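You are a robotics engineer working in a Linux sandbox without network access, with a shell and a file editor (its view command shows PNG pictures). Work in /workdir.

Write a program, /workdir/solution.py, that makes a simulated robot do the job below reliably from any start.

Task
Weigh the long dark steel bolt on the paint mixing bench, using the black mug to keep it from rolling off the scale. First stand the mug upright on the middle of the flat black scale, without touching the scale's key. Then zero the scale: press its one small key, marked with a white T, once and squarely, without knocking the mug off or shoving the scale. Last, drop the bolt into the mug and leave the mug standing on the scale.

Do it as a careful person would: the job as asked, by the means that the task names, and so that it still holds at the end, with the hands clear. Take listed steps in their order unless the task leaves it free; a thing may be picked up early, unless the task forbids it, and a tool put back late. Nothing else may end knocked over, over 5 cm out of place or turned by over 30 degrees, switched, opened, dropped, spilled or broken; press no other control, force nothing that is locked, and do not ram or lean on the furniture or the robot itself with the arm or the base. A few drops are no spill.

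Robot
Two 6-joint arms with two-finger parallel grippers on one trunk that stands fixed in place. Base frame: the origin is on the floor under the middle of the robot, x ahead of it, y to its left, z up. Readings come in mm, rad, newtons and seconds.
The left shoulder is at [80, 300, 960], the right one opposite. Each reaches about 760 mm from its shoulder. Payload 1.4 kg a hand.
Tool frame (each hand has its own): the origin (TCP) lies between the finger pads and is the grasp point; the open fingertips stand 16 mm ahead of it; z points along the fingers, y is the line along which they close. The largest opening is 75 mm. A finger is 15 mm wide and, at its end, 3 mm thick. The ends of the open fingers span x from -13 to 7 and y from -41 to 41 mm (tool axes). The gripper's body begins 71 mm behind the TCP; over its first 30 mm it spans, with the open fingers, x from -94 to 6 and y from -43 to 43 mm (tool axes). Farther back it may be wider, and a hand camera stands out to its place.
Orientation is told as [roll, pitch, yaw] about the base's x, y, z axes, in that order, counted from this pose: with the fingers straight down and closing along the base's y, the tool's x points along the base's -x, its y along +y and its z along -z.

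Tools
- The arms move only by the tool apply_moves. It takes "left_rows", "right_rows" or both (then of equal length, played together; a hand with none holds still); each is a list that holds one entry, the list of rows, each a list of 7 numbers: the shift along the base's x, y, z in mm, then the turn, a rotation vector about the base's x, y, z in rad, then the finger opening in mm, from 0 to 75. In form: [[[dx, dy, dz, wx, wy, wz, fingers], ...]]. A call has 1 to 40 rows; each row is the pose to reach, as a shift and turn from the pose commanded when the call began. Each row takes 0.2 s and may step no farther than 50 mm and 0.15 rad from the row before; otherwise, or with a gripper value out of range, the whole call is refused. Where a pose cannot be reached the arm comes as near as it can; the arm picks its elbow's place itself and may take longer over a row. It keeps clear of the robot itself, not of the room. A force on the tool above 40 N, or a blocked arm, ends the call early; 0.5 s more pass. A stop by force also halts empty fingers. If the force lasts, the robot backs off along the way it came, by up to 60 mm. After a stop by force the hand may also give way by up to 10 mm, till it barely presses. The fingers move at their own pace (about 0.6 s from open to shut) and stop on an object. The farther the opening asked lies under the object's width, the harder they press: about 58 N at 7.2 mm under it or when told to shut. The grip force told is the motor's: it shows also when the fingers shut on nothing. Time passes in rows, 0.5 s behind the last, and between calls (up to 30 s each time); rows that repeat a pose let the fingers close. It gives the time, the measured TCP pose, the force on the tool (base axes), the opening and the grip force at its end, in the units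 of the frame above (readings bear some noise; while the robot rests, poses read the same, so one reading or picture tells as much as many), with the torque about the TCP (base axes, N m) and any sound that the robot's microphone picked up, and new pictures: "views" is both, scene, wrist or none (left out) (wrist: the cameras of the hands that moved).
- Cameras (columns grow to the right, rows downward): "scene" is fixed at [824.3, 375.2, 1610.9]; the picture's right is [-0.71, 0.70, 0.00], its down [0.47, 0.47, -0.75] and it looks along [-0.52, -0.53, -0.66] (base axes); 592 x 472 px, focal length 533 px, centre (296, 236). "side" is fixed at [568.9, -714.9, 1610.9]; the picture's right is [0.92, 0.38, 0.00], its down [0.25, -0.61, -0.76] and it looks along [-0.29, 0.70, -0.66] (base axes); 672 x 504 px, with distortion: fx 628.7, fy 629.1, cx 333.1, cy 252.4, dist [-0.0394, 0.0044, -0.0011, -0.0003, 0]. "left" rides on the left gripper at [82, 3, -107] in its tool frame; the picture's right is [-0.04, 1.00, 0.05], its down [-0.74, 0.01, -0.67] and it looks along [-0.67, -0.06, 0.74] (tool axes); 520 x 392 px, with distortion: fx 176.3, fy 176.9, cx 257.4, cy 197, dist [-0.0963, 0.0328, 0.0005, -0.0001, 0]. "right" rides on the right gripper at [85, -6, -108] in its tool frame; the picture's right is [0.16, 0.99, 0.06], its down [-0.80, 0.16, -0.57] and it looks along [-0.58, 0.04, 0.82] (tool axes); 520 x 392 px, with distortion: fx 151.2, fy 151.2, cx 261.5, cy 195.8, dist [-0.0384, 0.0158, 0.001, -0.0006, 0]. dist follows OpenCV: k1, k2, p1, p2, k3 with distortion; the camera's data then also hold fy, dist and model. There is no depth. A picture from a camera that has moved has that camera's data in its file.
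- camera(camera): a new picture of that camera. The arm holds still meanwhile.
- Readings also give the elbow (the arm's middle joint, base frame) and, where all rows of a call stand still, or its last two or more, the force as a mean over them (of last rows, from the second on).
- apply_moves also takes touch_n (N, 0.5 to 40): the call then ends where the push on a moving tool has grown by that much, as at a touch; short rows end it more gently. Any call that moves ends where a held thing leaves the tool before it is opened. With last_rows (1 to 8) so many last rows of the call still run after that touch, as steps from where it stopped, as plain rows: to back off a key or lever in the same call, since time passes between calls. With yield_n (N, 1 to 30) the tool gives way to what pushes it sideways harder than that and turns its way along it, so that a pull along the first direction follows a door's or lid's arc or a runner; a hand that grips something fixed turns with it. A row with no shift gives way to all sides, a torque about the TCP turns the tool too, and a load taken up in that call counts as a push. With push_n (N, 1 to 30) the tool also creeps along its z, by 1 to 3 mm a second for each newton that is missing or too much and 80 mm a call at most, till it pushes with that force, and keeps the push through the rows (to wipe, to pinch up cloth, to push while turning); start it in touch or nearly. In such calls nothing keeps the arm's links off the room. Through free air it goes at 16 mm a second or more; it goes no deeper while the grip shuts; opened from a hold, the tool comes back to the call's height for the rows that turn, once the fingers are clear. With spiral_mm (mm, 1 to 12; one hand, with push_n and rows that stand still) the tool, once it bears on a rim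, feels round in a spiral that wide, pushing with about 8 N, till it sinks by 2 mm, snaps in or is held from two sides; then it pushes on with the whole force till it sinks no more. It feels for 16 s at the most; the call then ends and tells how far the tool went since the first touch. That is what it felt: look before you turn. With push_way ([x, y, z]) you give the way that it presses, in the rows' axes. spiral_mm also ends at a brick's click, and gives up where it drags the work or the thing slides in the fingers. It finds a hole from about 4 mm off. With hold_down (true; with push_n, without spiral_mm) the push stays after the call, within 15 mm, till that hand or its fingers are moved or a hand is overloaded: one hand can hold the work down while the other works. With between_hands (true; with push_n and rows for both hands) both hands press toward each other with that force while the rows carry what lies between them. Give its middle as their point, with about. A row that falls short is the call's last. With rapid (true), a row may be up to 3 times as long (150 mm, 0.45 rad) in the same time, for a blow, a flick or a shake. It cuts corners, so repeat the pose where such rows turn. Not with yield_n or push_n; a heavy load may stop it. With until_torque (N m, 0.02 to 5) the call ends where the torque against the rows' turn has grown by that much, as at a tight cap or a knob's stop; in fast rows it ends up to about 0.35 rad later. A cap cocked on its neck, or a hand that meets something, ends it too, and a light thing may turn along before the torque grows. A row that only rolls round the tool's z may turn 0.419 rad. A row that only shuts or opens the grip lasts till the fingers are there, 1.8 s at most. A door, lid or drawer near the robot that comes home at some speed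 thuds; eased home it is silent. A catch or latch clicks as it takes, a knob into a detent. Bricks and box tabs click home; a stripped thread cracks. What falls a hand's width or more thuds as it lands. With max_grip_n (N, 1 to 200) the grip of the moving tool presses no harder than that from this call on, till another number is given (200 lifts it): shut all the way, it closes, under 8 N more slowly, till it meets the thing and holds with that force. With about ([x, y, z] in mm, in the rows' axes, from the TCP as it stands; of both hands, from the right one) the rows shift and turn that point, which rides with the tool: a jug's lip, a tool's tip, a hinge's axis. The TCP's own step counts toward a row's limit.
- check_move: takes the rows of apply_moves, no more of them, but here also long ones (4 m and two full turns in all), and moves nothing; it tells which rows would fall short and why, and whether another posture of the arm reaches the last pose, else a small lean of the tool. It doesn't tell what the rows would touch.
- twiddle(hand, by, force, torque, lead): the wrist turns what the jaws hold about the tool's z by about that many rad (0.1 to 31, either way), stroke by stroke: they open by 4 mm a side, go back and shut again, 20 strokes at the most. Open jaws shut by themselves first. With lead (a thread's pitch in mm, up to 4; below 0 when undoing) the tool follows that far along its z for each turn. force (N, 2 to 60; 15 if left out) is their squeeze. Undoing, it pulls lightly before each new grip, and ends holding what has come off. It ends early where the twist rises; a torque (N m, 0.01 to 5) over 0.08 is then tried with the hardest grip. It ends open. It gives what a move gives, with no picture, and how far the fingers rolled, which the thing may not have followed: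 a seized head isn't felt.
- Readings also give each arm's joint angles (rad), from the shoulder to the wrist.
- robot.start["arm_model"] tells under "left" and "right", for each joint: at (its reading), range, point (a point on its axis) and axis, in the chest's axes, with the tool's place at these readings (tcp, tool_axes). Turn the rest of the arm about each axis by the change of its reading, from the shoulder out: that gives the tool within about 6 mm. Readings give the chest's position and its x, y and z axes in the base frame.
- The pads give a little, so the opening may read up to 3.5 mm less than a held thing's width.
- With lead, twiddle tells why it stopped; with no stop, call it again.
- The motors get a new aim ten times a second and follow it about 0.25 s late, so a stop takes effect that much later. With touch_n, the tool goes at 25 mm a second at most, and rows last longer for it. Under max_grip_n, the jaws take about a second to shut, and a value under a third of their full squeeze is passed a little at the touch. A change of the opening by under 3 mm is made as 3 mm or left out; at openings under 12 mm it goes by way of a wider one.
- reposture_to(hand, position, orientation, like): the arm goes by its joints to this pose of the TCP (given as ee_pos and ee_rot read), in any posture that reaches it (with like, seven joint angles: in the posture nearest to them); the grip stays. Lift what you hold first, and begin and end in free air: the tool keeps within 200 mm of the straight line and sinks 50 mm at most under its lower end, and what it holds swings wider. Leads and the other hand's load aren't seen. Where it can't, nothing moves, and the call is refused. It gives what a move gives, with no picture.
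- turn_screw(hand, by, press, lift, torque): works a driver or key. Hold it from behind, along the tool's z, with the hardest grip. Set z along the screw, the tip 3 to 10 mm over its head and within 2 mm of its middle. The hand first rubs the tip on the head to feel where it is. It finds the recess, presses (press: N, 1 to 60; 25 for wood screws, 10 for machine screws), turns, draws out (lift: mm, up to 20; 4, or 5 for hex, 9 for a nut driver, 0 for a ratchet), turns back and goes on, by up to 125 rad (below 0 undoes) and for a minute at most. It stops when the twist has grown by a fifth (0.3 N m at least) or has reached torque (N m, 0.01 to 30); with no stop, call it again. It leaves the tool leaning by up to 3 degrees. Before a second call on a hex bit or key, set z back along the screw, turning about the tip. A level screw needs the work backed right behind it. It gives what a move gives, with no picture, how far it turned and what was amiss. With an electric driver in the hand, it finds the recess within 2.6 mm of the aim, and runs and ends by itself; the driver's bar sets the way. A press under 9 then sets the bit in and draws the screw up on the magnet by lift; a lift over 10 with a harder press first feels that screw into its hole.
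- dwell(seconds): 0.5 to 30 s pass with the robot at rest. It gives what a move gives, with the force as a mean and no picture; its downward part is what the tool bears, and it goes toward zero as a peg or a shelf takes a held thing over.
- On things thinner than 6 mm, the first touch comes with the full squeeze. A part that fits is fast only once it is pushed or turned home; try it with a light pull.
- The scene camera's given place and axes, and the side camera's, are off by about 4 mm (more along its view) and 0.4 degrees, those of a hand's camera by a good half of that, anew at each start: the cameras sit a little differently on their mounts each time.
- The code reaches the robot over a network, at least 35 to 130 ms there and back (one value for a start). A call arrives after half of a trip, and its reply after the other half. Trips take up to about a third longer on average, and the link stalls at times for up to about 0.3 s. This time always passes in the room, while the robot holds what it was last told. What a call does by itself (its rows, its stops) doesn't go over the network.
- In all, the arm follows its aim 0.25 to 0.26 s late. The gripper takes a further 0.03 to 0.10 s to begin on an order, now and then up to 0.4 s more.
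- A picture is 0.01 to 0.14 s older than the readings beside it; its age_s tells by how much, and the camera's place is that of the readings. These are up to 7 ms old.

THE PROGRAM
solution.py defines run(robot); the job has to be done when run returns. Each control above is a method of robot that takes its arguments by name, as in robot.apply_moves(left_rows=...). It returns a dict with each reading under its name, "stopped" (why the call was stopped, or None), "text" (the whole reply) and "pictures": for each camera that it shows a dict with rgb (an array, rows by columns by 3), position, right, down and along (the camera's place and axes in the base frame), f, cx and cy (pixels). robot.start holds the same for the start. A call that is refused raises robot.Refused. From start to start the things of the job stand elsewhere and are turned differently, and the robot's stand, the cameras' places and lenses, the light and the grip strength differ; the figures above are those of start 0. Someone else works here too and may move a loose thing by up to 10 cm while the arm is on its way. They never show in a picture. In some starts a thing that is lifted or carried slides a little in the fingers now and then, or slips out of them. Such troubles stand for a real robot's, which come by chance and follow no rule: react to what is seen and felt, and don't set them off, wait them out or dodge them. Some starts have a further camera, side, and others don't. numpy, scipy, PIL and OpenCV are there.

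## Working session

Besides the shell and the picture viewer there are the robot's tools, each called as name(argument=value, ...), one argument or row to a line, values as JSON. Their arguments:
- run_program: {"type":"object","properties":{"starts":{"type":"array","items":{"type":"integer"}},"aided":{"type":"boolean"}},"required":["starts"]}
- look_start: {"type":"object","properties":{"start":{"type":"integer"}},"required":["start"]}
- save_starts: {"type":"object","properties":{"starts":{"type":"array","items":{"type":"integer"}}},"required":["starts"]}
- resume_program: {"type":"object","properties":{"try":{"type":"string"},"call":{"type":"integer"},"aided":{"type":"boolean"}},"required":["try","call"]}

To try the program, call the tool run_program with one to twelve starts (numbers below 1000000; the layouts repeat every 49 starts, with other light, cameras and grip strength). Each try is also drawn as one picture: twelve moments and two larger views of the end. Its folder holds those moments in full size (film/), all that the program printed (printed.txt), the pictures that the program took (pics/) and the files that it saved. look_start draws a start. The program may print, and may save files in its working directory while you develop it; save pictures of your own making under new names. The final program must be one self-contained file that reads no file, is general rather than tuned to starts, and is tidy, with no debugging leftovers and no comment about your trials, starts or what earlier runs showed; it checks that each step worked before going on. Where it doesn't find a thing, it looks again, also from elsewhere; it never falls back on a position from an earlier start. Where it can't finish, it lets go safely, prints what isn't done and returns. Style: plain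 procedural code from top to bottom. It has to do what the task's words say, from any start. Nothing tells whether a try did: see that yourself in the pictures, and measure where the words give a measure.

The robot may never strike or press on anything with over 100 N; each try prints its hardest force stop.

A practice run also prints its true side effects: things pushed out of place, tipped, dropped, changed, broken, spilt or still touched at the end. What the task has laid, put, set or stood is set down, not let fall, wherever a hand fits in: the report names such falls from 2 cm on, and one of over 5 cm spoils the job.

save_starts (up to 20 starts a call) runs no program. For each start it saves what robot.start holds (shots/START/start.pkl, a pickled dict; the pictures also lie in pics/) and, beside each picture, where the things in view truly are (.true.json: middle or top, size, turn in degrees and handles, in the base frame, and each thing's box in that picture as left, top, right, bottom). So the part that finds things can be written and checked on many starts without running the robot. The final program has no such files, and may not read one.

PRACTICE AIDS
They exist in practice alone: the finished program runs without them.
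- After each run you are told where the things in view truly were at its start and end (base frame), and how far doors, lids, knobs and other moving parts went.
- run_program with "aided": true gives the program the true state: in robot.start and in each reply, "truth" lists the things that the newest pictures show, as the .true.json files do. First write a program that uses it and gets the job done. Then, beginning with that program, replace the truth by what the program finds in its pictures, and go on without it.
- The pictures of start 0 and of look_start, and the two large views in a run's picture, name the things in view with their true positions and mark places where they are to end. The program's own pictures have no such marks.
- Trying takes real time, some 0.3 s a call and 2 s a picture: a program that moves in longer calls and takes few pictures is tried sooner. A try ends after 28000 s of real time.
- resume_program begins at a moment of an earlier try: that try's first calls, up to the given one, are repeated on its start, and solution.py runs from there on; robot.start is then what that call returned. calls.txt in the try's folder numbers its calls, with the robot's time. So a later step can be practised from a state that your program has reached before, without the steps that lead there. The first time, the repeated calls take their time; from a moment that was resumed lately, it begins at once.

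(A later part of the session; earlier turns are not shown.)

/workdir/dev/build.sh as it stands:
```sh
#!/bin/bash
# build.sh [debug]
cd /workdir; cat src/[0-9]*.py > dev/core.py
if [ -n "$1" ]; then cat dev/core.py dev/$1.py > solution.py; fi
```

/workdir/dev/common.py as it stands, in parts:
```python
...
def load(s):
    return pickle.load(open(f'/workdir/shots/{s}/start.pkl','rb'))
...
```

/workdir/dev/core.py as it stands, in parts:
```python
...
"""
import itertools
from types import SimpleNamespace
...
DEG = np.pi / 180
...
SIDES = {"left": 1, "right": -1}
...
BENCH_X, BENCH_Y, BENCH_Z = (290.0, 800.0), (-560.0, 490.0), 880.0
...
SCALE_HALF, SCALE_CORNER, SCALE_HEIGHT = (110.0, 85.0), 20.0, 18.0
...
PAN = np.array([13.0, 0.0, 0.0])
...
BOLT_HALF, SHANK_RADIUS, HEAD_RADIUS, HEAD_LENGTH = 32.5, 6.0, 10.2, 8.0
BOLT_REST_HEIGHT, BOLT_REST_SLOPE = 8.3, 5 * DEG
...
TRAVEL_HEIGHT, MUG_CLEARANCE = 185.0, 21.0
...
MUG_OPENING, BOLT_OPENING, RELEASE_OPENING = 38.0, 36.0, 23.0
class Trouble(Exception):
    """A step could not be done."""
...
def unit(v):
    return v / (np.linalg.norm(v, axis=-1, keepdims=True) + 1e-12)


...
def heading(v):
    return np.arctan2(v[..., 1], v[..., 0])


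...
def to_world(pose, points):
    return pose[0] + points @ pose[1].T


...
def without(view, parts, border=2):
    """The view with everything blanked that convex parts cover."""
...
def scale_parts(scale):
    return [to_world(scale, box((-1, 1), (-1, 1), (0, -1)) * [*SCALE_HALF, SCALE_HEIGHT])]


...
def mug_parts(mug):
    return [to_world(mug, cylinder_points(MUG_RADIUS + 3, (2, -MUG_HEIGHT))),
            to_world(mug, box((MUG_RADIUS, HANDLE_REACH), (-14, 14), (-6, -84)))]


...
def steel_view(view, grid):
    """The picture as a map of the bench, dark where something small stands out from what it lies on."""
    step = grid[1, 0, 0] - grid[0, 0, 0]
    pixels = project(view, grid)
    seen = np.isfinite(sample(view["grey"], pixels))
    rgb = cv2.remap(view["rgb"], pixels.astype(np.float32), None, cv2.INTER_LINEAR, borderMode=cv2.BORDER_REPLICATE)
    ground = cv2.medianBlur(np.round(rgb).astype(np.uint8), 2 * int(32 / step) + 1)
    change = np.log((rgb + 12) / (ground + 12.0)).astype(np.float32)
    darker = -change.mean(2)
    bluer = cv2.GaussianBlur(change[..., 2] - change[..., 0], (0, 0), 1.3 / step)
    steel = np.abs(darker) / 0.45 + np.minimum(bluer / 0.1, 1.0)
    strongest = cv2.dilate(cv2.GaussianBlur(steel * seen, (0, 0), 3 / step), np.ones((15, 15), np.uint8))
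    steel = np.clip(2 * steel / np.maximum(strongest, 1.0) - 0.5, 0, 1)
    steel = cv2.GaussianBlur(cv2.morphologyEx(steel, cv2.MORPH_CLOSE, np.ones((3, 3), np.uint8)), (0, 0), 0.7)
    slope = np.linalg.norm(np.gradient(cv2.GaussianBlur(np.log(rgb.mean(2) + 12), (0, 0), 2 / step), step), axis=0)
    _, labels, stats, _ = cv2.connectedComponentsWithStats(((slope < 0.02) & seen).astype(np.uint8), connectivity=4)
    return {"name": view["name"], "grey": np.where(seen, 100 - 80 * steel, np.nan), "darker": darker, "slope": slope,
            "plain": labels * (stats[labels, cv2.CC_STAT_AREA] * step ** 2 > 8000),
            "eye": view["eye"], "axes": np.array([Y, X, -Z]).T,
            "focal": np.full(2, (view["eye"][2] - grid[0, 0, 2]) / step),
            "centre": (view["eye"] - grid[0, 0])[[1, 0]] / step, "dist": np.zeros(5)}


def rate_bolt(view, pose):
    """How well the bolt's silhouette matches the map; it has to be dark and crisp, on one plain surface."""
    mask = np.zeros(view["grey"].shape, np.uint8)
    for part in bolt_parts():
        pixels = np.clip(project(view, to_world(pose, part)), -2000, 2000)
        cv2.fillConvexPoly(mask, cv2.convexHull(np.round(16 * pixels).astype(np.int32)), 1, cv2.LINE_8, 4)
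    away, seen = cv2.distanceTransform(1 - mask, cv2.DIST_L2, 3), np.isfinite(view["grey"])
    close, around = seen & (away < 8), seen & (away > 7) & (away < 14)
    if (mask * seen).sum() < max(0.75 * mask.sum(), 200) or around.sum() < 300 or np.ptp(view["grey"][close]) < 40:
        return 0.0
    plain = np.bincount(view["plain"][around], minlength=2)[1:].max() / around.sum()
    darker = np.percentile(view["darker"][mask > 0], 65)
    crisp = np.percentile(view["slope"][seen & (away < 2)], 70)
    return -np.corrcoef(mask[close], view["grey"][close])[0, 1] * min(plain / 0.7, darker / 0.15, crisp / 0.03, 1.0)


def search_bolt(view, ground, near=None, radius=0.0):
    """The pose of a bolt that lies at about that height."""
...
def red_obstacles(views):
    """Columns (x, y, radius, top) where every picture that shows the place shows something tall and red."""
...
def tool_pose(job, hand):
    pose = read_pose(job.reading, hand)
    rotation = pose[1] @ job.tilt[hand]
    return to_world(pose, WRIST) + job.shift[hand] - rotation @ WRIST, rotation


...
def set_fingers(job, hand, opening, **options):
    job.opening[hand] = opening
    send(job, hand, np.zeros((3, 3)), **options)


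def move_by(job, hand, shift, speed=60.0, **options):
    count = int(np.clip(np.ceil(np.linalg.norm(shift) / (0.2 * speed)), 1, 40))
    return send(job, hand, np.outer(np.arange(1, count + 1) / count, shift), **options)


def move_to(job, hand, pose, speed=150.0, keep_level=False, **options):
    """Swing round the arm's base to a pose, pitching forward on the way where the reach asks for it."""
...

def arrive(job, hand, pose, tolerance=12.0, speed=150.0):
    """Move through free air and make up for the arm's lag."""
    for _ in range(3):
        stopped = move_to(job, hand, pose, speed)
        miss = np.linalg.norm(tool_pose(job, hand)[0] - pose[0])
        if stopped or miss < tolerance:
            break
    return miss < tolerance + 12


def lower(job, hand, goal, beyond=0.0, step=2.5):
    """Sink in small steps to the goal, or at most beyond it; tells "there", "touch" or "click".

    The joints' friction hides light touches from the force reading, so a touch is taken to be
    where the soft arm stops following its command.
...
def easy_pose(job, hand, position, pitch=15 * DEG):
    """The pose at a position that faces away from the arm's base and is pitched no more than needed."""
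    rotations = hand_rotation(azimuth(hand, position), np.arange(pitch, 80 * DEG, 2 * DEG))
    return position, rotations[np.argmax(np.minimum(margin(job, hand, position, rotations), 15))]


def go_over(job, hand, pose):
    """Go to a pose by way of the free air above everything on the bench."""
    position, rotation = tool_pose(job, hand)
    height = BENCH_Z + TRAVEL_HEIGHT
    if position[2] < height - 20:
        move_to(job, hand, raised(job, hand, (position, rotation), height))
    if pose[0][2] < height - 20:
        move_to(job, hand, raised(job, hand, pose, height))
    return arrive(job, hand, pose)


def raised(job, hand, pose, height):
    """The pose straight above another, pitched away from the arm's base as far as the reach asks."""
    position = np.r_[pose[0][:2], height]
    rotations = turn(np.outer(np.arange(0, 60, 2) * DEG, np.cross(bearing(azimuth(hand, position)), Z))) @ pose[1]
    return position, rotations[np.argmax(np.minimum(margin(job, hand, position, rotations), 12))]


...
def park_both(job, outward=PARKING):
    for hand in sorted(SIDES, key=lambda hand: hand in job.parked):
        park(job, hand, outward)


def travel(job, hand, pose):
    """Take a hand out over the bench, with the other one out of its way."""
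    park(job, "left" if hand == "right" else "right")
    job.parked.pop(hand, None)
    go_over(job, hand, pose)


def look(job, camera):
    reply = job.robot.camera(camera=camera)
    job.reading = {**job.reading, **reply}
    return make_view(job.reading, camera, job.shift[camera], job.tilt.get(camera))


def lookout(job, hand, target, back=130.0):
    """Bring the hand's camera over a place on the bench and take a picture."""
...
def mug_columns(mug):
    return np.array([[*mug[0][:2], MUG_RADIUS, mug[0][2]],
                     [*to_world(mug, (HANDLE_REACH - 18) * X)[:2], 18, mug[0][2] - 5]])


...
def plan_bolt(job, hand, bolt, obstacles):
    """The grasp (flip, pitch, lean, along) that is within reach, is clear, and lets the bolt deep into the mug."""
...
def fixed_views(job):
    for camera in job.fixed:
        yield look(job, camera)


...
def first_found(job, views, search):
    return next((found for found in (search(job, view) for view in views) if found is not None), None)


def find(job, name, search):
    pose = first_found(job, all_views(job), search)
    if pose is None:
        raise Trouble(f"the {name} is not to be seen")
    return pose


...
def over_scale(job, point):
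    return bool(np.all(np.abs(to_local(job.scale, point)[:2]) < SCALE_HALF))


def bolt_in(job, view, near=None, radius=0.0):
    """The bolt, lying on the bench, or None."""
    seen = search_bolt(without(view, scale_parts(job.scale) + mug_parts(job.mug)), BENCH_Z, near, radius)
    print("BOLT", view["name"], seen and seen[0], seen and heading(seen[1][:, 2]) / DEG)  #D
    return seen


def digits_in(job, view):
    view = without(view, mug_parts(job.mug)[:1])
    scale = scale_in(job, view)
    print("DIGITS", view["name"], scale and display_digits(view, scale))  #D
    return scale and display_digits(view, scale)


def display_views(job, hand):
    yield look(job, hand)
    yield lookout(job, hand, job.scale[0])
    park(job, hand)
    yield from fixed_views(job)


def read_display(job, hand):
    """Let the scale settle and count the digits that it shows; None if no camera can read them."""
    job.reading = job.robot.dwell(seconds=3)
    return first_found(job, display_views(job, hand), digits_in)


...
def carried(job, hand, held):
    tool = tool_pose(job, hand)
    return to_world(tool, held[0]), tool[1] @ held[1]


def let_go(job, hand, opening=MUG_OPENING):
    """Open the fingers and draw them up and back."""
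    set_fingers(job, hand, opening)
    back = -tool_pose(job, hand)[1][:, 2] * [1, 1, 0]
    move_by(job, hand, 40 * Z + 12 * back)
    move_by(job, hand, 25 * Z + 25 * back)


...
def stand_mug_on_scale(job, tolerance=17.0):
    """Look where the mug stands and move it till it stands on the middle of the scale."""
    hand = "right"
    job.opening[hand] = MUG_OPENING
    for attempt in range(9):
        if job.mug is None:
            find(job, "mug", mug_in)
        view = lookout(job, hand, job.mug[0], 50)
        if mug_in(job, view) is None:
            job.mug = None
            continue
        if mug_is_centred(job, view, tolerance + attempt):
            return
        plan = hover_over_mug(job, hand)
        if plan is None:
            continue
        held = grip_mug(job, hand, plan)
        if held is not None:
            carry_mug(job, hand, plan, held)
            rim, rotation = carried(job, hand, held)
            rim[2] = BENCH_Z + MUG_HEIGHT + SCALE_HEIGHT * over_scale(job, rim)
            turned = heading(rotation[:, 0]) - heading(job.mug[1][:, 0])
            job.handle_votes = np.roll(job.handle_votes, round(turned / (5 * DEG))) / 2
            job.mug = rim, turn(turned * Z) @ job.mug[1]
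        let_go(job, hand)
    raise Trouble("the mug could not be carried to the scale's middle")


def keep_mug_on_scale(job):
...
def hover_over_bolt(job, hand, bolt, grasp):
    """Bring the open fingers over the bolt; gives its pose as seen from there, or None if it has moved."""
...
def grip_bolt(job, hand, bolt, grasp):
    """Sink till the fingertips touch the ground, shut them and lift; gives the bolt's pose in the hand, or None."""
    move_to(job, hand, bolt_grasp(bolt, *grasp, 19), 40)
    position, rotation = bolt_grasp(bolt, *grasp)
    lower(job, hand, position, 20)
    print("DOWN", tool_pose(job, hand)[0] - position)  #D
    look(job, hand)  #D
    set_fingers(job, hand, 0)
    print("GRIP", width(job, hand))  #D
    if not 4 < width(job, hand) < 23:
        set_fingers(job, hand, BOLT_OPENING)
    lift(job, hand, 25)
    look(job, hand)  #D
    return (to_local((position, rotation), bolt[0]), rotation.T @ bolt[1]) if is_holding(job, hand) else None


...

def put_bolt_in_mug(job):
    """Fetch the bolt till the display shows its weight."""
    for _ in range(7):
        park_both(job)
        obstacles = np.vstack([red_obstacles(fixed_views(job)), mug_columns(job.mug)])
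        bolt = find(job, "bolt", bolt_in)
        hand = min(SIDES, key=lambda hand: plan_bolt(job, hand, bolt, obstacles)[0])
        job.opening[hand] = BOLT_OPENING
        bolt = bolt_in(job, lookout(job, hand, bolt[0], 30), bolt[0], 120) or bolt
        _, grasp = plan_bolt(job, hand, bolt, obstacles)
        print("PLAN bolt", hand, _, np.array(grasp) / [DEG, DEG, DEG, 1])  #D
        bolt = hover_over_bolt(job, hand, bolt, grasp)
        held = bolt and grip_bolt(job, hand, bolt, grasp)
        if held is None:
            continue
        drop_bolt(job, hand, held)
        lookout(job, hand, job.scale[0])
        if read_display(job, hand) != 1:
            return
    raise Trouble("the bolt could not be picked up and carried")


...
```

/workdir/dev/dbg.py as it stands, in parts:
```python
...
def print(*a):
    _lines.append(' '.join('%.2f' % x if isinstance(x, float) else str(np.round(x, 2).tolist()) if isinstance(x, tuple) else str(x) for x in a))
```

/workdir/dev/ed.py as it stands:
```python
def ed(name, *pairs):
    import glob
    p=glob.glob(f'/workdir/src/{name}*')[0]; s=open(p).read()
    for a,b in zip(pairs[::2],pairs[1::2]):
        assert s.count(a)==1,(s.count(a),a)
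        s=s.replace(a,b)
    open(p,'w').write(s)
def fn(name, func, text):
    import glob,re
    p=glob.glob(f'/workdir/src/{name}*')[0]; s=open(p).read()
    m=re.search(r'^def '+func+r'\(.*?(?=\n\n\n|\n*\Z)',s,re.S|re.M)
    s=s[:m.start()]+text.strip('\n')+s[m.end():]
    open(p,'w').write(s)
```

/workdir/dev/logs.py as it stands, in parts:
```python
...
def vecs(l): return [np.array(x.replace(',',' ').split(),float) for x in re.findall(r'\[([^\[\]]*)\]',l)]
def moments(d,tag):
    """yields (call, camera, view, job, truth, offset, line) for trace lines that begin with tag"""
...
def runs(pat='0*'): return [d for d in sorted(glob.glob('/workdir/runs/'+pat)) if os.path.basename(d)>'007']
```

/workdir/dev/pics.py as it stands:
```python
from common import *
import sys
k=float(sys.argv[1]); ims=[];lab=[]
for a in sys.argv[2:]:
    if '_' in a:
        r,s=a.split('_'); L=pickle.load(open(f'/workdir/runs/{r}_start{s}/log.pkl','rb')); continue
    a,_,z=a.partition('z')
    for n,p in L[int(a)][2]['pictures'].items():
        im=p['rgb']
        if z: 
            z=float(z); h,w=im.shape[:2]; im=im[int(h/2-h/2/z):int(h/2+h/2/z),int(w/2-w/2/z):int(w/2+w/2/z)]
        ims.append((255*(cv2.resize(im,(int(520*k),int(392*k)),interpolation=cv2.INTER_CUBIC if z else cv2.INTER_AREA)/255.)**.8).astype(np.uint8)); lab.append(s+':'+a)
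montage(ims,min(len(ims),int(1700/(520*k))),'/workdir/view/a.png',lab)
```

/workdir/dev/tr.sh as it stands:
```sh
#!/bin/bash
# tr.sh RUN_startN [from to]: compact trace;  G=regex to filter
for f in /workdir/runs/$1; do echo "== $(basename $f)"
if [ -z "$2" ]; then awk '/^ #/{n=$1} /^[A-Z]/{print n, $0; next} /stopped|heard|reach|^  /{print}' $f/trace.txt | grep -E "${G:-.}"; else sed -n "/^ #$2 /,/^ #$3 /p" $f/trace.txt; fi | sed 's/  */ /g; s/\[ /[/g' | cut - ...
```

```bash
cd /workdir && sed -n '150,162p' runs/011_start21/trace.txt | cut -c1-420; echo; sed -n '128,140p' runs/011_start19/trace.txt | cut -c1-330; echo; sed -n '122,134p' runs/011_start13/trace.txt | cut -c1-330; cd dev; python pics.py 0.8 011_19 110 111 113 115 011_13 106 107 114 116 011_21 126 127 129 131
```

```text
 #109 t165 l 1 cmd [-0.  -0.  -2.5] got [ 0.   0.  -0.2] at [577.  223.6 891.9] F [ 5.  -0.2  5. ] g 36.00 36.10 
DOWN [0.6 0.7 2.8]
 #110 camera left
 #111 t167 l 3 cmd [0. 0. 0.] got [-0.8  2.8 -1.3] at [576.2 226.4 890.6] F [2.9 0.3 3.1] g 0.00 8.60 
GRIP 8.60
 #112 t168 l 3 cmd [ 0.  0. 25.] got [-2.  -0.7 12.1] at [574.2 225.7 902.7] F [-6.4  1.6 -3.6] g 0.00 8.60 
 #113 t169 l 2 cmd [ 0.   0.  12.9] got [ 0.5 -0.5 14.1] at [574.7 225.2 916.8] F [-7.6  1.7 -3.1] g 0.00 8.60 
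 #114 camera left
 #115 t171 l 8 cmd [  0.    0.  139.6] got [  1.3  -2.7 128.8] at [ 576.   222.5 1045.6] F [ 3.8 -1.1  1.1] g 0.00 8.60 
 #116 t176 l 19 cmd [-112.2 -112.6   10.8] got [-111.1 -111.7   17.9] at [ 464.9  110.8 1063.5] F [ 5.7 -1.7  3.3] g 0.00 8.60 
 #117 t178 l 8 cmd [  -1.2   -1.1 -139.1] got [ -2.1  -2.3 -73.8] at [462.8 108.5 989.7] F [-8.   4.5 16.3] g 0.00 8.60 
 #118 t180 l 5 cmd [  0.9   1.2 -65.3] got [ 26.2 -12.2 -80.1] at [489.   96.3 909.6] F [-0.7  0.8  1.3] g 0.00 8.80 stopped in row 5 (left hand): the force on the tool passed its limit at 118 N (the readings are from after the stop); the commanded pose is now the measured one
 #119 t181 l 3 cmd [0. 0. 0.] got [-0.1 -0.1  0. ] at [488.9  96.2 909.6] F [-0.5  1.1  0.7] g 30.00 29.70 

DOWN [0.3 0.3 4. ]
 #93 camera left
 #94 t140 l 3 cmd [0. 0. 0.] got [-4.9 -1.5 -0.5] at [407.9 259.2 906.3] F [0.3 0.1 7.9] g 0.00 8.70 
GRIP 8.70
 #95 t141 l 3 cmd [ 0.  0. 25.] got [-0.8  1.5  8.4] at [407.1 260.7 914.7] F [-2.9  0.5 -3. ] g 0.00 8.70 
 #96 t142 l 2 cmd [ 0.   0.  16.6] got [ 0.9 -0.7 14. ] at [408.  260.  928.7] F [ 1.8  0.6 -1.8] g 0.00 8.70 
 #97 camera left
 #98 t145 l 9 cmd [  0.    0.  145.2] got [  0.9   0.2 143.4] at [ 408.9  260.2 1072.1] F [ 0.4 -0.3 -2.5] g 0.00 8.70 
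 #99 t147 l 23 cmd [ 37.3 -90.2   1.1] got [ 2.7 -4.9  7.4] at [ 411.6  255.3 1079.5] F [ 0.9 -0.1 -0.3] g 0.00 0.00 stopped in row 5 (left hand): the held thing left the tool; the commanded pose is now the measured one heard:thud
 #100 t152 l 22 cmd [ 35.5 -88.4 -68.5] got [ 34.6 -87.1 -66.4] at [ 446.2  168.2 1013.1] F [-3.3  1.4 -0.4] g 0.00 0.00 
 #101 t157 l 22 cmd [  14.4 -110.3  -70. ] got [  17.2 -106.6  -54.1] at [463.4  61.6 959. ] F [-6.2  5.6  2.1] g 0.00 0.00 
 #102 t158 l 2 cmd [ -6.   -7.9 -16.4] got [ -3.1 -10.7  -8.2] at [460.3  50.9 950.8] F [ 2.9 -0.8  9.3] g 0.00 0.00 
 #103 t159 l 3 cmd [0. 0. 0.] got [-2.4 -2.3 -3.4] at [457.9  48.6 947.4] F [-2.2  1.8  6.3] g 30.00 30.00 

 #89 t134 r 1 cmd [ 0.   0.  -2.5] got [2.1 2.6 0.8] at [491.4  71.  904.3] F [ 0.  -0.7  1.7] g 36.00 36.00 
DOWN [1.6 1.4 9.6]
 #90 camera right
 #91 t135 r 3 cmd [0. 0. 0.] got [ 0.6  0.6 -1. ] at [492.   71.6 903.3] F [-0.1 -0.9  1.3] g 0.00 8.50 
GRIP 8.50
 #92 t136 r 3 cmd [ 0.  0. 25.] got [-2.4 -2.6 15.8] at [489.6  69.  919.1] F [-7.5 -8.3 -3.9] g 0.00 8.50 
 #93 t137 r 1 cmd [0.  0.  9.4] got [0.2 0.1 9.2] at [489.8  69.1 928.3] F [ -9.3 -10.9  -3.1] g 0.00 8.50 
 #94 camera right
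 #95 t139 r 8 cmd [  0.    0.  128.1] got [ 2.8  1.6 96.9] at [ 492.6   70.7 1025.2] F [2.6 2.2 1. ] g 0.00 0.00 stopped in row 7 (right hand): the held thing left the tool; the commanded pose is now the measured one
 #96 t147 r 37 cmd [ -21.1 -150.1   29.5] got [ -20.4 -148.4   26. ] at [ 472.2  -77.7 1051.2] F [5.8 3.3 4.4] g 0.00 0.00 
 #97 t149 r 8 cmd [   5.    14.2 -120.3] got [   2.1   14.7 -103.4] at [474.3 -63.  947.8] F [-8.3 -3.7 -0.3] g 0.00 0.00 
 #98 t150 r 2 cmd [  3.1  -0.5 -17.5] got [  3.9   2.4 -10.4] at [478.2 -60.6 937.4] F [-4.1 -1.2  3.1] g 0.00 0.00 
 #99 t152 r 3 cmd [0. 0. 0.] got [ 0.9  5.6 -0.6] at [479.1 -55.  936.8] F [-3.4  0.1  3. ] g 30.00 29.80 
```

View /workdir/view/a.png

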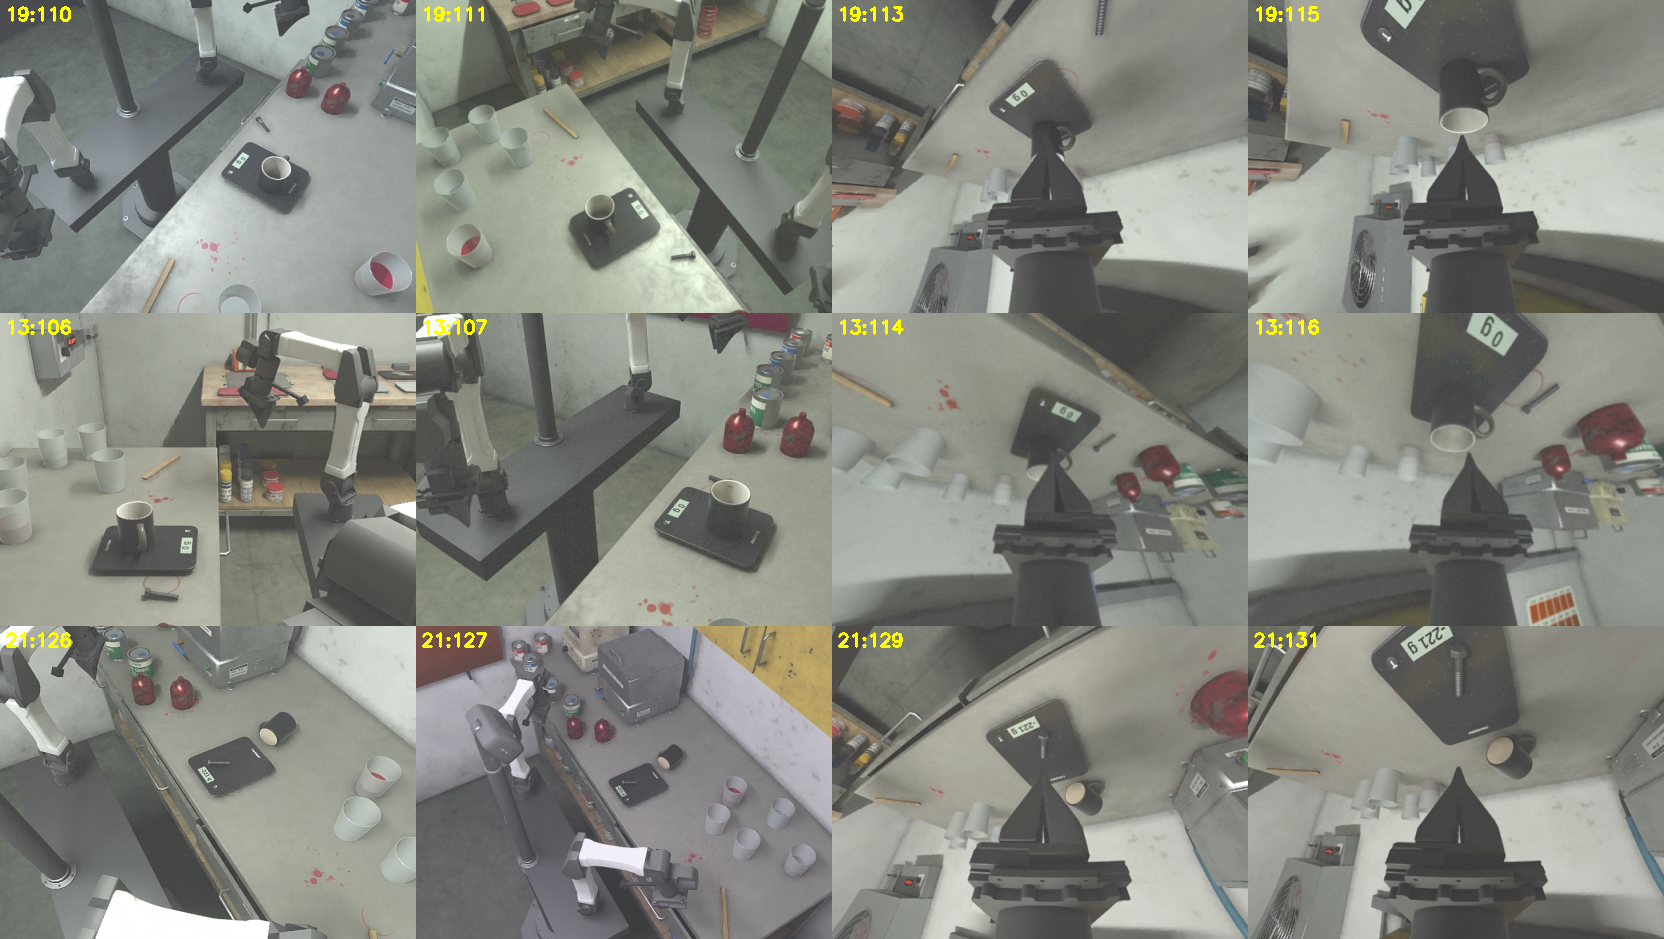

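```bash
cd /workdir && dev/tr.sh '011*13' 76 96 | cut -c1-150; cd dev; python pics.py 1.05 011_13 78 80 90 94 90z2.5 94z2.5; cd ..; grep -h "PLAN bolt\|^DOWN" runs/00[89]*/trace.txt runs/01*/trace.txt | paste - - | sed 's/  */ /g'
```

```text
== 011_start13
 #76 camera scene
BOLT scene [501.3 72.6 888.3] -40.92
 #77 t118 r 31 cmd [172.1 484.8 -3.5] got [170.2 485. 0.6] at [441.1 -5.4 1066.2] F [0.4 0.1 0.9] g 36.00 36.00 
 #78 t118 r 2 cmd [-11.7 5.6 -3.1] got [-11.7 5.7 -11.1] at [429.4 0.3 1055.1] F [-5.6 -4.3 -4.3] g 36.00 36.00 
 #79 camera right
BOLT right [508.5 77.1 888.3] -32.39
PLAN bolt right -6.98 [180. -15. -20. -16.]
 #80 t124 r 34 cmd [53.4 58.5 7.9] got [27.5 30. 10. ] at [456.9 30.3 1065.1] F [0.1 -0.5 0.9] g 36.00 36.00 right hand out of reach, approached as fa
 #81 t127 r 17 cmd [19.9 21.9 -123.9] got [20.1 21.2 -120.1] at [477. 51.5 945. ] F [-1.4 -2. 0.7] g 36.00 36.00 
 #82 camera right
BOLT right [510.6 90.2 888.3] -32.20
 #83 t129 r 3 cmd [7.6 9.8 -23.3] got [6.1 7.4 -24.6] at [483.1 58.9 920.4] F [-2.8 -3.7 0. ] g 36.00 36.00 
 #84 camera right
BOLT right None None
 #85 t130 r 3 cmd [3. 4.8 -6.6] got [4.2 6.5 -7.6] at [487.3 65.4 912.8] F [-5. -6. -1.] g 36.00 36.00 
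 #86 t131 r 1 cmd [1.2 2. -6. ] got [0.8 0.5 -7.3] at [488.1 65.9 905.5] F [-5. -6.8 -1.5] g 36.00 36.00 
 #87 t132 r 1 cmd [0.8 1.8 -3.5] got [0.5 1.2 -2.2] at [488.6 67.1 903.3] F [-5.7 -7.2 -0.7] g 36.00 36.00 
 #88 t133 r 1 cmd [0.6 1.2 -2.8] got [0.7 1.3 0.2] at [489.3 68.4 903.5] F [-3.1 -5. 0. ] g 36.00 36.00 
 #89 t134 r 1 cmd [0. 0. -2.5] got [2.1 2.6 0.8] at [491.4 71. 904.3] F [0. -0.7 1.7] g 36.00 36.00 
DOWN [1.6 1.4 9.6]
 #90 camera right
 #91 t135 r 3 cmd [0. 0. 0.] got [0.6 0.6 -1. ] at [492. 71.6 903.3] F [-0.1 -0.9 1.3] g 0.00 8.50 
GRIP 8.50
 #92 t136 r 3 cmd [0. 0. 25.] got [-2.4 -2.6 15.8] at [489.6 69. 919.1] F [-7.5 -8.3 -3.9] g 0.00 8.50 
 #93 t137 r 1 cmd [0. 0. 9.4] got [0.2 0.1 9.2] at [489.8 69.1 928.3] F [-9.3 -10.9 -3.1] g 0.00 8.50 
 #94 camera right
 #95 t139 r 8 cmd [0. 0. 128.1] got [2.8 1.6 96.9] at [492.6 70.7 1025.2] F [2.6 2.2 1. ] g 0.00 0.00 stopped in row 7 (right hand): the held thing le
 #96 t147 r 37 cmd [-21.1 -150.1 29.5] got [-20.4 -148.4 26. ] at [472.2 -77.7 1051.2] F [5.8 3.3 4.4] g 0.00 0.00 
PLAN bolt left -4.37 [180. 20. 5. -16.]	DOWN [1.5 0. 2. ]
PLAN bolt left -0.79 [ 0. 25. 0. 8.]	DOWN [ 0.4 -0.2 -1.5]
PLAN bolt left -23.05 [180. -15. 0. -16.]	DOWN [ 0.2 -0.6 0.7]
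PLAN bolt left 73.58 [ 0. 25. 30. 8.]	DOWN [-0.6 -4.1 6.6]
PLAN bolt right -7.80 [180. 10. 5. -16.]	DOWN [ 0.1 -0.5 7.8]
PLAN bolt left -2.07 [ 0. 15. 0. 4.]	DOWN [ 0.5 -0.5 3.6]
PLAN bolt left 0.46 [ 0. 25. -5. 8.]	DOWN [0.3 0.4 3.9]
PLAN bolt left 1.48 [ 0. 30. 5. 8.]	DOWN [ 1.2 -0.5 1.4]
PLAN bolt left 5.73 [ 0. 25. 10. 8.]	DOWN [ 0.6 -0.5 3.6]
PLAN bolt left -5.65 [180. -15. 0. -16.]	DOWN [-0. -0.4 -0.9]
PLAN bolt left -1.30 [180. 30. 0. -16.]	DOWN [ 0.3 -0.2 4.5]
PLAN bolt left 76.01 [ 0. 0. 15. -8.]	DOWN [-0.5 -0.3 -1.6]
PLAN bolt left -2.35 [180. 25. -5. -16.]	DOWN [0.3 0.5 2.9]
PLAN bolt left 56.83 [ 0. -10. 15. -16.]	DOWN [ 0.2 0.5 -2. ]
PLAN bolt left 5.16 [ 0. 35. -5. 8.]	DOWN [ 0. -0.2 1.7]
PLAN bolt left 2.33 [ 0. 30. -5. 8.]	DOWN [1.3 0.7 4.4]
PLAN bolt left -4.34 [180. 20. -5. -16.]	DOWN [-0.2 0.1 4.1]
PLAN bolt right -7.32 [180. -15. -20. -16.]	DOWN [-2.6 -5. 11.6]
PLAN bolt left 0.30 [ 0. 10. 5. 0.]	DOWN [ 0.4 0.1 -2.9]
PLAN bolt left -19.99 [180. -5. 0. -16.]	DOWN [ 0.3 -0.5 4.7]
PLAN bolt left 1.12 [ 0. 30. 0. 8.]	DOWN [0.3 0.4 0.7]
PLAN bolt left -2.35 [180. 25. -5. -16.]	DOWN [-0.1 -0. 2.6]
PLAN bolt left 0.60 [ 0. 25. 0. 8.]	DOWN [ 0.2 0.3 -5. ]
PLAN bolt left -8.10 [180. 15. 0. -16.]	DOWN [ 0.9 0.1 -1.1]
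PLAN bolt left 74.35 [180. 35. -20. -12.]	DOWN [ 0.2 -0.9 0. ]
PLAN bolt right -6.98 [180. -15. -20. -16.]	DOWN [1.6 1.4 9.6]
PLAN bolt left -0.13 [ 0. 25. 0. 8.]	DOWN [ 0.3 -0.5 -3.3]
PLAN bolt left -7.69 [180. 5. 0. -16.]	DOWN [0.3 0.3 4. ]
PLAN bolt left -16.94 [180. -5. 0. -16.]	DOWN [0.5 0.2 0.9]
PLAN bolt left -2.35 [180. 25. -5. -16.]	DOWN [0.6 0.7 2.8]
```

View /workdir/view/a.png

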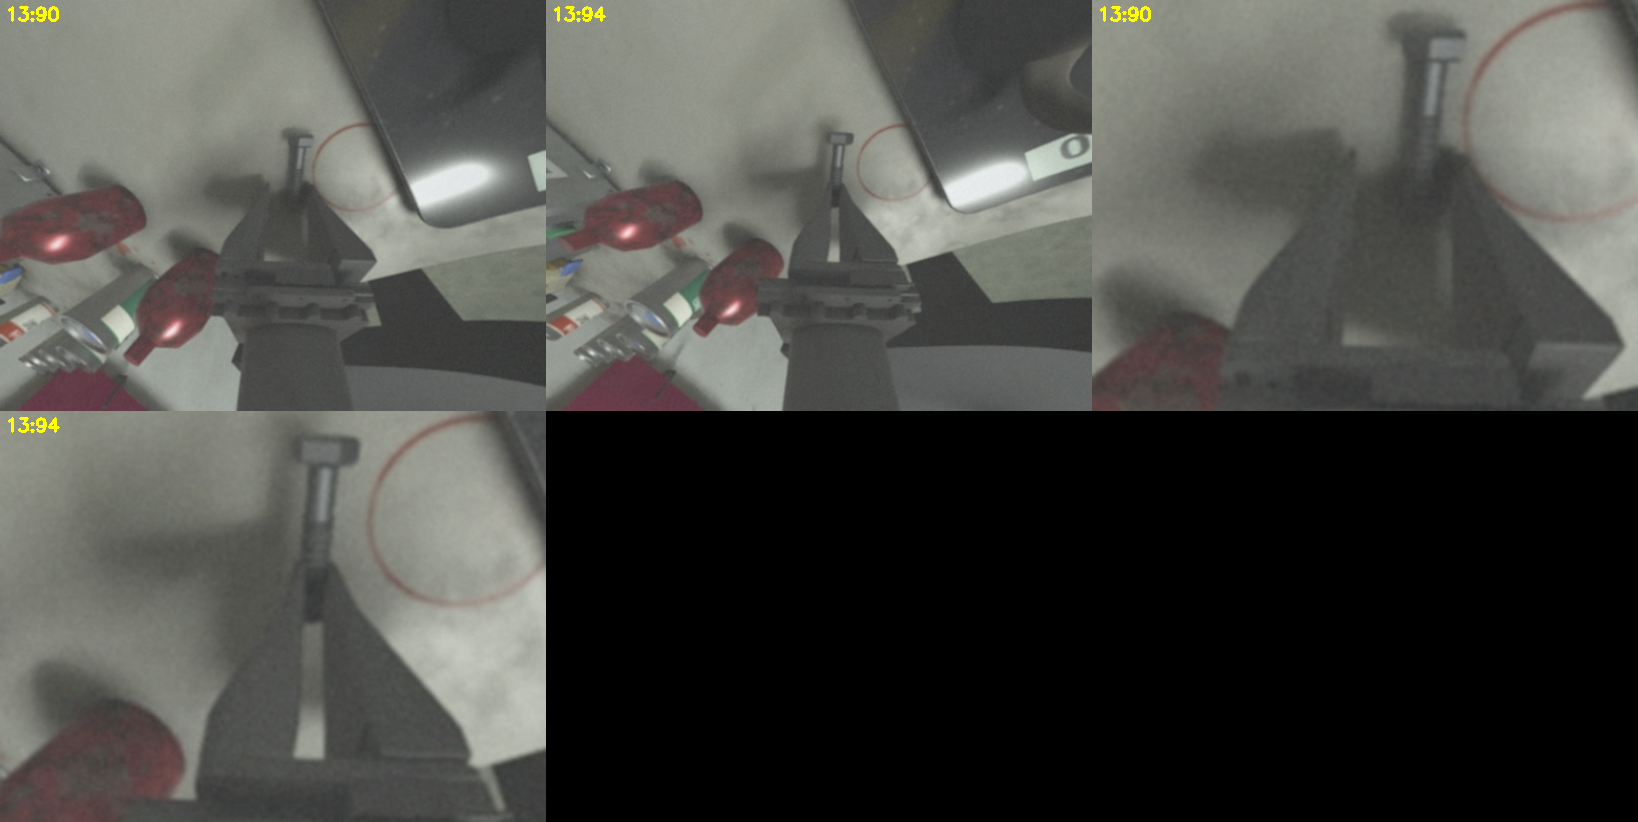

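```bash
cd /workdir/dev && cat > tmp.py <<'EOF'
from logs import *
res=[]
for d in runs('0*'):
    for l in open(d+'/trace.txt'):
        if l.startswith(' #') and ' cmd ' in l and 'out of reach' not in l and 'stopped' not in l:
            v=vecs(l); res.append((np.linalg.norm(v[0]-v[1]),os.path.basename(d),' '.join(l.split())[:130]))
res.sort(reverse=True); print(len(res))
for r in res[:12]: print(round(r[0]),*r[1:])
L=pickle.load(open('/workdir/runs/011_start13/log.pkl','rb'))
print([k for k in L[80][2]]); print(L[80][2]['text'][:1500]); print(L[95][2]['stopped'])
EOF
python tmp.py
```

```text
3036
65 011_start21 #117 t178 l 8 cmd [ -1.2 -1.1 -139.1] got [ -2.1 -2.3 -73.8] at [462.8 108.5 989.7] F [-8. 4.5 16.3] g 0.00 8.60
38 008_start9 #35 t45 r 4 cmd [ 0. 0. 39.] got [-11.4 -0.2 2.5] at [ 682.7 -315.5 957.1] F [-7.8 -0.6 -5. ] g 0.00 9.90
38 007_start37 #34 t47 r 4 cmd [ 0. 0. 39.] got [-10.2 -1.1 2.7] at [ 561.2 -227.8 953. ] F [ 0. 0.1 -4.9] g 0.00 9.10
37 009_start1 #35 t59 r 4 cmd [ 0. 0. 39.] got [-10.6 -5. 3.7] at [500.3 -47.4 967.7] F [-0.7 -0.2 -5.4] g 0.00 9.20
33 011_start21 #35 t59 r 4 cmd [ 0. 0. 39.] got [-12.3 -5.2 9.3] at [ 506. -162.5 966.7] F [-2.9 -1.1 -6.6] g 0.00 7.70
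32 008_start16 #34 t52 r 4 cmd [ 0. 0. 39.] got [-10.2 -2.9 8.9] at [428.6 -97.8 994.5] F [-1. -0.7 -6.3] g 0.00 8.70
31 010_start21 #37 t62 r 4 cmd [ 0. 0. 39.] got [-11.3 -2.6 10.3] at [ 515.3 -232.3 966.8] F [-2.3 -0.3 -5.4] g 0.00 8.60
31 009_start30 #37 t63 r 4 cmd [ 0. 0. 39.] got [-10.4 -4.2 10.4] at [586.1 -88.7 999.9] F [-7.5 -2.9 -4.8] g 0.00 8.30
30 010_start12 #35 t59 r 4 cmd [ 0. 0. 39.] got [-11.2 -5.3 11.7] at [ 434.8 -135. 968. ] F [-4.4 -2.1 -7. ] g 0.00 7.70
30 008_start30 #37 t47 r 4 cmd [ 0. 0. 39.] got [-11. -3.6 11.5] at [ 586.1 -89.9 1002.8] F [-7.3 -2.9 -4.8] g 0.00 7.00
28 009_start5 #35 t60 r 4 cmd [ 0. 0. 39.] got [-11.7 -2.6 13.5] at [ 610. -184.8 981.4] F [-11.1 -2. -6.3] g 0.00 8.40
26 008_start2 #35 t45 r 4 cmd [ 0. 0. 39.] got [-10.1 -0.6 14.7] at [ 553. -233.1 968.5] F [-9.2 -0.2 -5.7] g 0.00 8.60
['stopped', 'text', 'time', 'left_ee_pos', 'left_ee_rot', 'left_force', 'left_moment', 'left_gripper_width', 'left_gripper_force', 'left_joint angles', 'left_elbow', 'right_ee_pos', 'right_ee_rot', 'right_force', 'right_moment', 'right_gripper_width', 'right_gripper_force', 'right_joint angles', 'right_elbow', 'right hand out of reach, approached as far as the arm can', "right joints allow a turn about the tool's z of", 'chest position', 'chest axes', 'truth', 'pictures']
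time: 123.5
left_ee_pos: [256.0, 472.1, 1060.6]
left_ee_rot: [0.0, -0.29, 0.723]
left_force: [2.4, 1.8, 2.0]
left_moment: [0.03, 0.02, -0.05]
left_gripper_width: 37.9
left_gripper_force: 0.0
left_joint angles: [-0.721, -0.093, 0.0, 1.58, 1.367, 1.571, 0.002]
left_elbow: [57.0, 296.9, 1223.0]
right_ee_pos: [456.9, 30.3, 1065.1]
right_ee_rot: [-0.456, -0.264, 1.728]
right_force: [0.1, -0.5, 0.9]
right_moment: [0.02, 0.06, -0.07]
right_gripper_width: 36.0
right_gripper_force: 0.0
right_joint angles: [0.784, 0.862, 0.0, 0.297, 1.466, 1.639, -0.902]
right_elbow: [216.0, -145.2, 1132.0]
right hand out of reach, approached as far as the arm can: row 19 (row 19: joint 4 at its end (1 is at the shoulder); short by 6.0 mm and 0.087 rad)
right joints allow a turn about the tool's z of: [0.0, 0.0]
chest position: [-0.1, -0.1, 960.0]
chest axes: [[1.0, 0.0, 0.0], [0.0, 1.0, 0.0], [0.0, 0.0, 1.0]]
stopped in row 7 (right hand): the held thing left the tool; the commanded pose is now the measured one
```

```bash
cd /workdir/dev && grep -n "arrive(" ../src/* | cut -c1-140 && cat > tmp.py <<'EOF'
from ed import *
fn('40','arrive','''
def arrive(job, hand, pose, tolerance=12.0, speed=150.0):
    """Move through free air and make up for the arm's lag; a hand that meets something draws back."""
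    for _ in range(3):
        stopped = move_to(job, hand, pose, speed) or ""
        if "left the tool" in stopped or "out of reach" in job.reading["text"]:
            continue
        gap = pose[0] - tool_pose(job, hand)[0]
        if stopped or np.linalg.norm(gap) > 45:
            move_by(job, hand, 30 * Z if stopped else 30 * Z - gap)
            raise Trouble(f"something is in the {hand} hand's way")
        if np.linalg.norm(gap) < tolerance:
            return
''')
fn('40','go_over','''
def go_over(job, hand, pose):
    """Go to a pose by way of the free air above everything on the bench."""
    height = BENCH_Z + TRAVEL_HEIGHT
    for end in (tool_pose(job, hand), pose):
        if end[0][2] < height - 20:
            arrive(job, hand, raised(job, hand, end, height), 30)
    arrive(job, hand, pose)
''')
fn('50','bolt_in','''
def bolt_in(job, view, near=None, radius=0.0):
    """The bolt, lying on the bench or, when it is sought near a place on the scale, there; or None."""
    view = without(view, mug_parts(job.mug))
    if near is not None and near[2] > BENCH_Z + SCALE_HEIGHT:
        seen = search_bolt(view, BENCH_Z + SCALE_HEIGHT, near, radius)
        print("BOLT pan", view["name"], seen and seen[0], seen and heading(seen[1][:, 2]) / DEG)  #D
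        return seen if seen and over_scale(job, seen[0]) else None
    seen = search_bolt(without(view, scale_parts(job.scale)), BENCH_Z, near, radius)  #D
    print("BOLT", view["name"], seen and seen[0], seen and heading(seen[1][:, 2]) / DEG)  #D
    return search_bolt(without(view, scale_parts(job.scale)), BENCH_Z, near, radius)


def bolt_on_scale(job):
    """The bolt, if any camera shows it lying on the scale beside the mug."""
    near = to_world(job.scale, PAN + BOLT_REST_HEIGHT * Z)
    from_hands = (lookout(job, hand, near, back) for hand in SIDES for back in (130, 30))
    views = itertools.chain(fixed_views(job), from_hands)
    return first_found(job, views, lambda job, view: bolt_in(job, view, near, 70))
''')
ed('50','''    look(job, hand)  #D
    set_fingers(job, hand, 0)
    print("GRIP"''','''    # A leaning hand stands on one fingertip and sinks further as the fingers come together.
    set_fingers(job, hand, 2 * SHANK_RADIUS + 3)
    move_by(job, hand, -25 * abs(rotation[2, 1]) * Z, 12)
    print("DEEP", tool_pose(job, hand)[0] - position)  #D
    look(job, hand)  #D
    set_fingers(job, hand, 0)
    print("GRIP"''')
fn('50','put_bolt_in_mug','''
def fetch_bolt(job, bolt):
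    """Pick the bolt up with the hand that suits it best; gives that hand, and the bolt's pose in it or None."""
    park_both(job)
    obstacles = np.vstack([red_obstacles(fixed_views(job)), mug_columns(job.mug)])
    hand = min(SIDES, key=lambda hand: plan_bolt(job, hand, bolt, obstacles)[0])
    job.opening[hand] = BOLT_OPENING
    bolt = bolt_in(job, lookout(job, hand, bolt[0], 30), bolt[0], 120) or bolt
    cost, grasp = plan_bolt(job, hand, bolt, obstacles)
    print("PLAN bolt", hand, cost, np.array(grasp) / [DEG, DEG, DEG, 1])  #D
    if cost > 110 and over_scale(job, bolt[0]):
        raise Trouble("the bolt lies too close to the mug to be picked up")
    bolt = hover_over_bolt(job, hand, bolt, grasp)
    return hand, bolt and grip_bolt(job, hand, bolt, grasp)


def put_bolt_in_mug(job):
    """Fetch the bolt, again if it slips out, till the display shows its weight and it is not beside the mug."""
    digits = 1
    for _ in range(7):
        park_both(job)
        bolt = None if digits == 1 else bolt_on_scale(job)
        if bolt is None and digits not in (1, None):
            return
        hand, held = fetch_bolt(job, bolt or find(job, "bolt", bolt_in))
        if held is None:
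            continue
        dropped = drop_bolt(job, hand, held)
        lookout(job, hand, job.scale[0])
        digits = read_display(job, hand)
        if dropped and digits != 1:
            return
    raise Trouble("the bolt could not be picked up and carried")
''')
ed('50','''            let_go(job, hand)
    park_both(job)
''','''            let_go(job, hand)
    with contextlib.suppress(Trouble):
        park_both(job)
''')
ed('10','import itertools','import contextlib\nimport itertools')
ed('35','''    darker = -change.mean(2)
''','''    contrast = change.mean(2) * (1 if grid[0, 0, 2] > BENCH_Z + SCALE_HEIGHT else -1)
''','np.abs(darker) / 0.45','np.abs(contrast) / 0.45','"darker": darker, "slope": slope,\n            "plain"','"contrast": contrast,\n            "slope": slope, "plain"',
'darker = np.percentile(view["darker"]','contrast = np.percentile(view["contrast"]','darker / 0.15','contrast / 0.15',
'''"""How well the bolt's silhouette matches the map; it has to be dark and crisp, on one plain surface."""''','''"""How well the bolt's silhouette matches the map; it has to stand out crisply from one plain surface."""''',
'''"""The picture as a map of the bench, dark where something small stands out from what it lies on."""''','''"""The picture as a map from above, dark where something small stands out from what it lies on.

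    Its contrast is positive where the picture is darker than the bench or lighter than the scale.
    """''')
EOF
python tmp.py; cat > inj.py <<'EOF'

_drop = drop_bolt
_state = {'n': 0}
def drop_bolt(job, hand, held):
    _state['n'] += 1
    if _state['n'] > 1:
        return _drop(job, hand, held)
    pos, rot = tool_pose(job, hand)
    b = carried(job, hand, held)[0]
    d = unit(unit((b - job.mug[0]) * [1, 1, 0]) * 0.6 - X)
    spot = job.mug[0] + 66 * d; spot[2] = BENCH_Z + TRAVEL_HEIGHT - 15
    pose = easy_pose(job, hand, spot)
    travel(job, hand, (spot - pose[1] @ held[0] * [1, 1, 0], pose[1]))
    move_by(job, hand, -15 * Z)
    set_fingers(job, hand, 30); set_fingers(job, hand, 0); move_by(job, hand, 20 * Z)
    print('INJECT')
    park_both(job); list(fixed_views(job))
    for h in SIDES:
        lookout(job, h, job.scale[0]); lookout(job, h, job.scale[0], 30)
    return False
EOF
cd ..; dev/build.sh; cat dev/core.py dev/inj.py dev/dbg.py > solution.py; cd dev; cat > tmp.py <<'EOF'
from logs import *
d='/workdir/runs/011_start21'
for i,cam,v,job,T,off,l in moments(d,'BOLT'):
    near=c.to_world(job.scale,c.PAN+8*c.Z)
    s=c.search_bolt(v,c.BENCH_Z+18,near,70)
    print(i,cam,s and (s[0]-off).round(),s and round(c.heading(s[1][:,2])/c.DEG))
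for i,cam,v,job,T,off,l in moments(d,'MUG'):
    if i<125: continue
    near=c.to_world(job.scale,c.PAN+8*c.Z)
    s=c.search_bolt(v,c.BENCH_Z+18,near,70)
    print(i,cam,s and (s[0]-off).round(),s and round(c.heading(s[1][:,2])/c.DEG))
EOF
python tmp.py
```

```text
../src/40_motion.py:74:def arrive(job, hand, pose, tolerance=12.0, speed=150.0):
../src/40_motion.py:130:    return arrive(job, hand, pose)
../src/50_task.py:187:            arrive(job, hand, (position + up * Z - back * bearing(plan.take_yaw), rotation), 8)
../src/50_task.py:393:            arrive(job, hand, (np.r_[position[:2], above[2] - 5], rotation), 5, 40)
81 scene None None
82 side None None
85 scene None None
86 side None None
89 scene None None
90 side None None
94 left None None
96 left None None
99 left None None
101 left None None
144 right [472. 101. 899.] 152
146 scene [473. 101. 899.] -44
147 side None None
150 scene None None
151 side None None
154 scene None None
155 side None None
159 left None None
161 left [472. 110. 899.] 153
163 left None None
165 left None None
167 left None None
170 right None None
172 right [474.  98. 899.] 153
174 right None None
176 right None None
178 right None None
```

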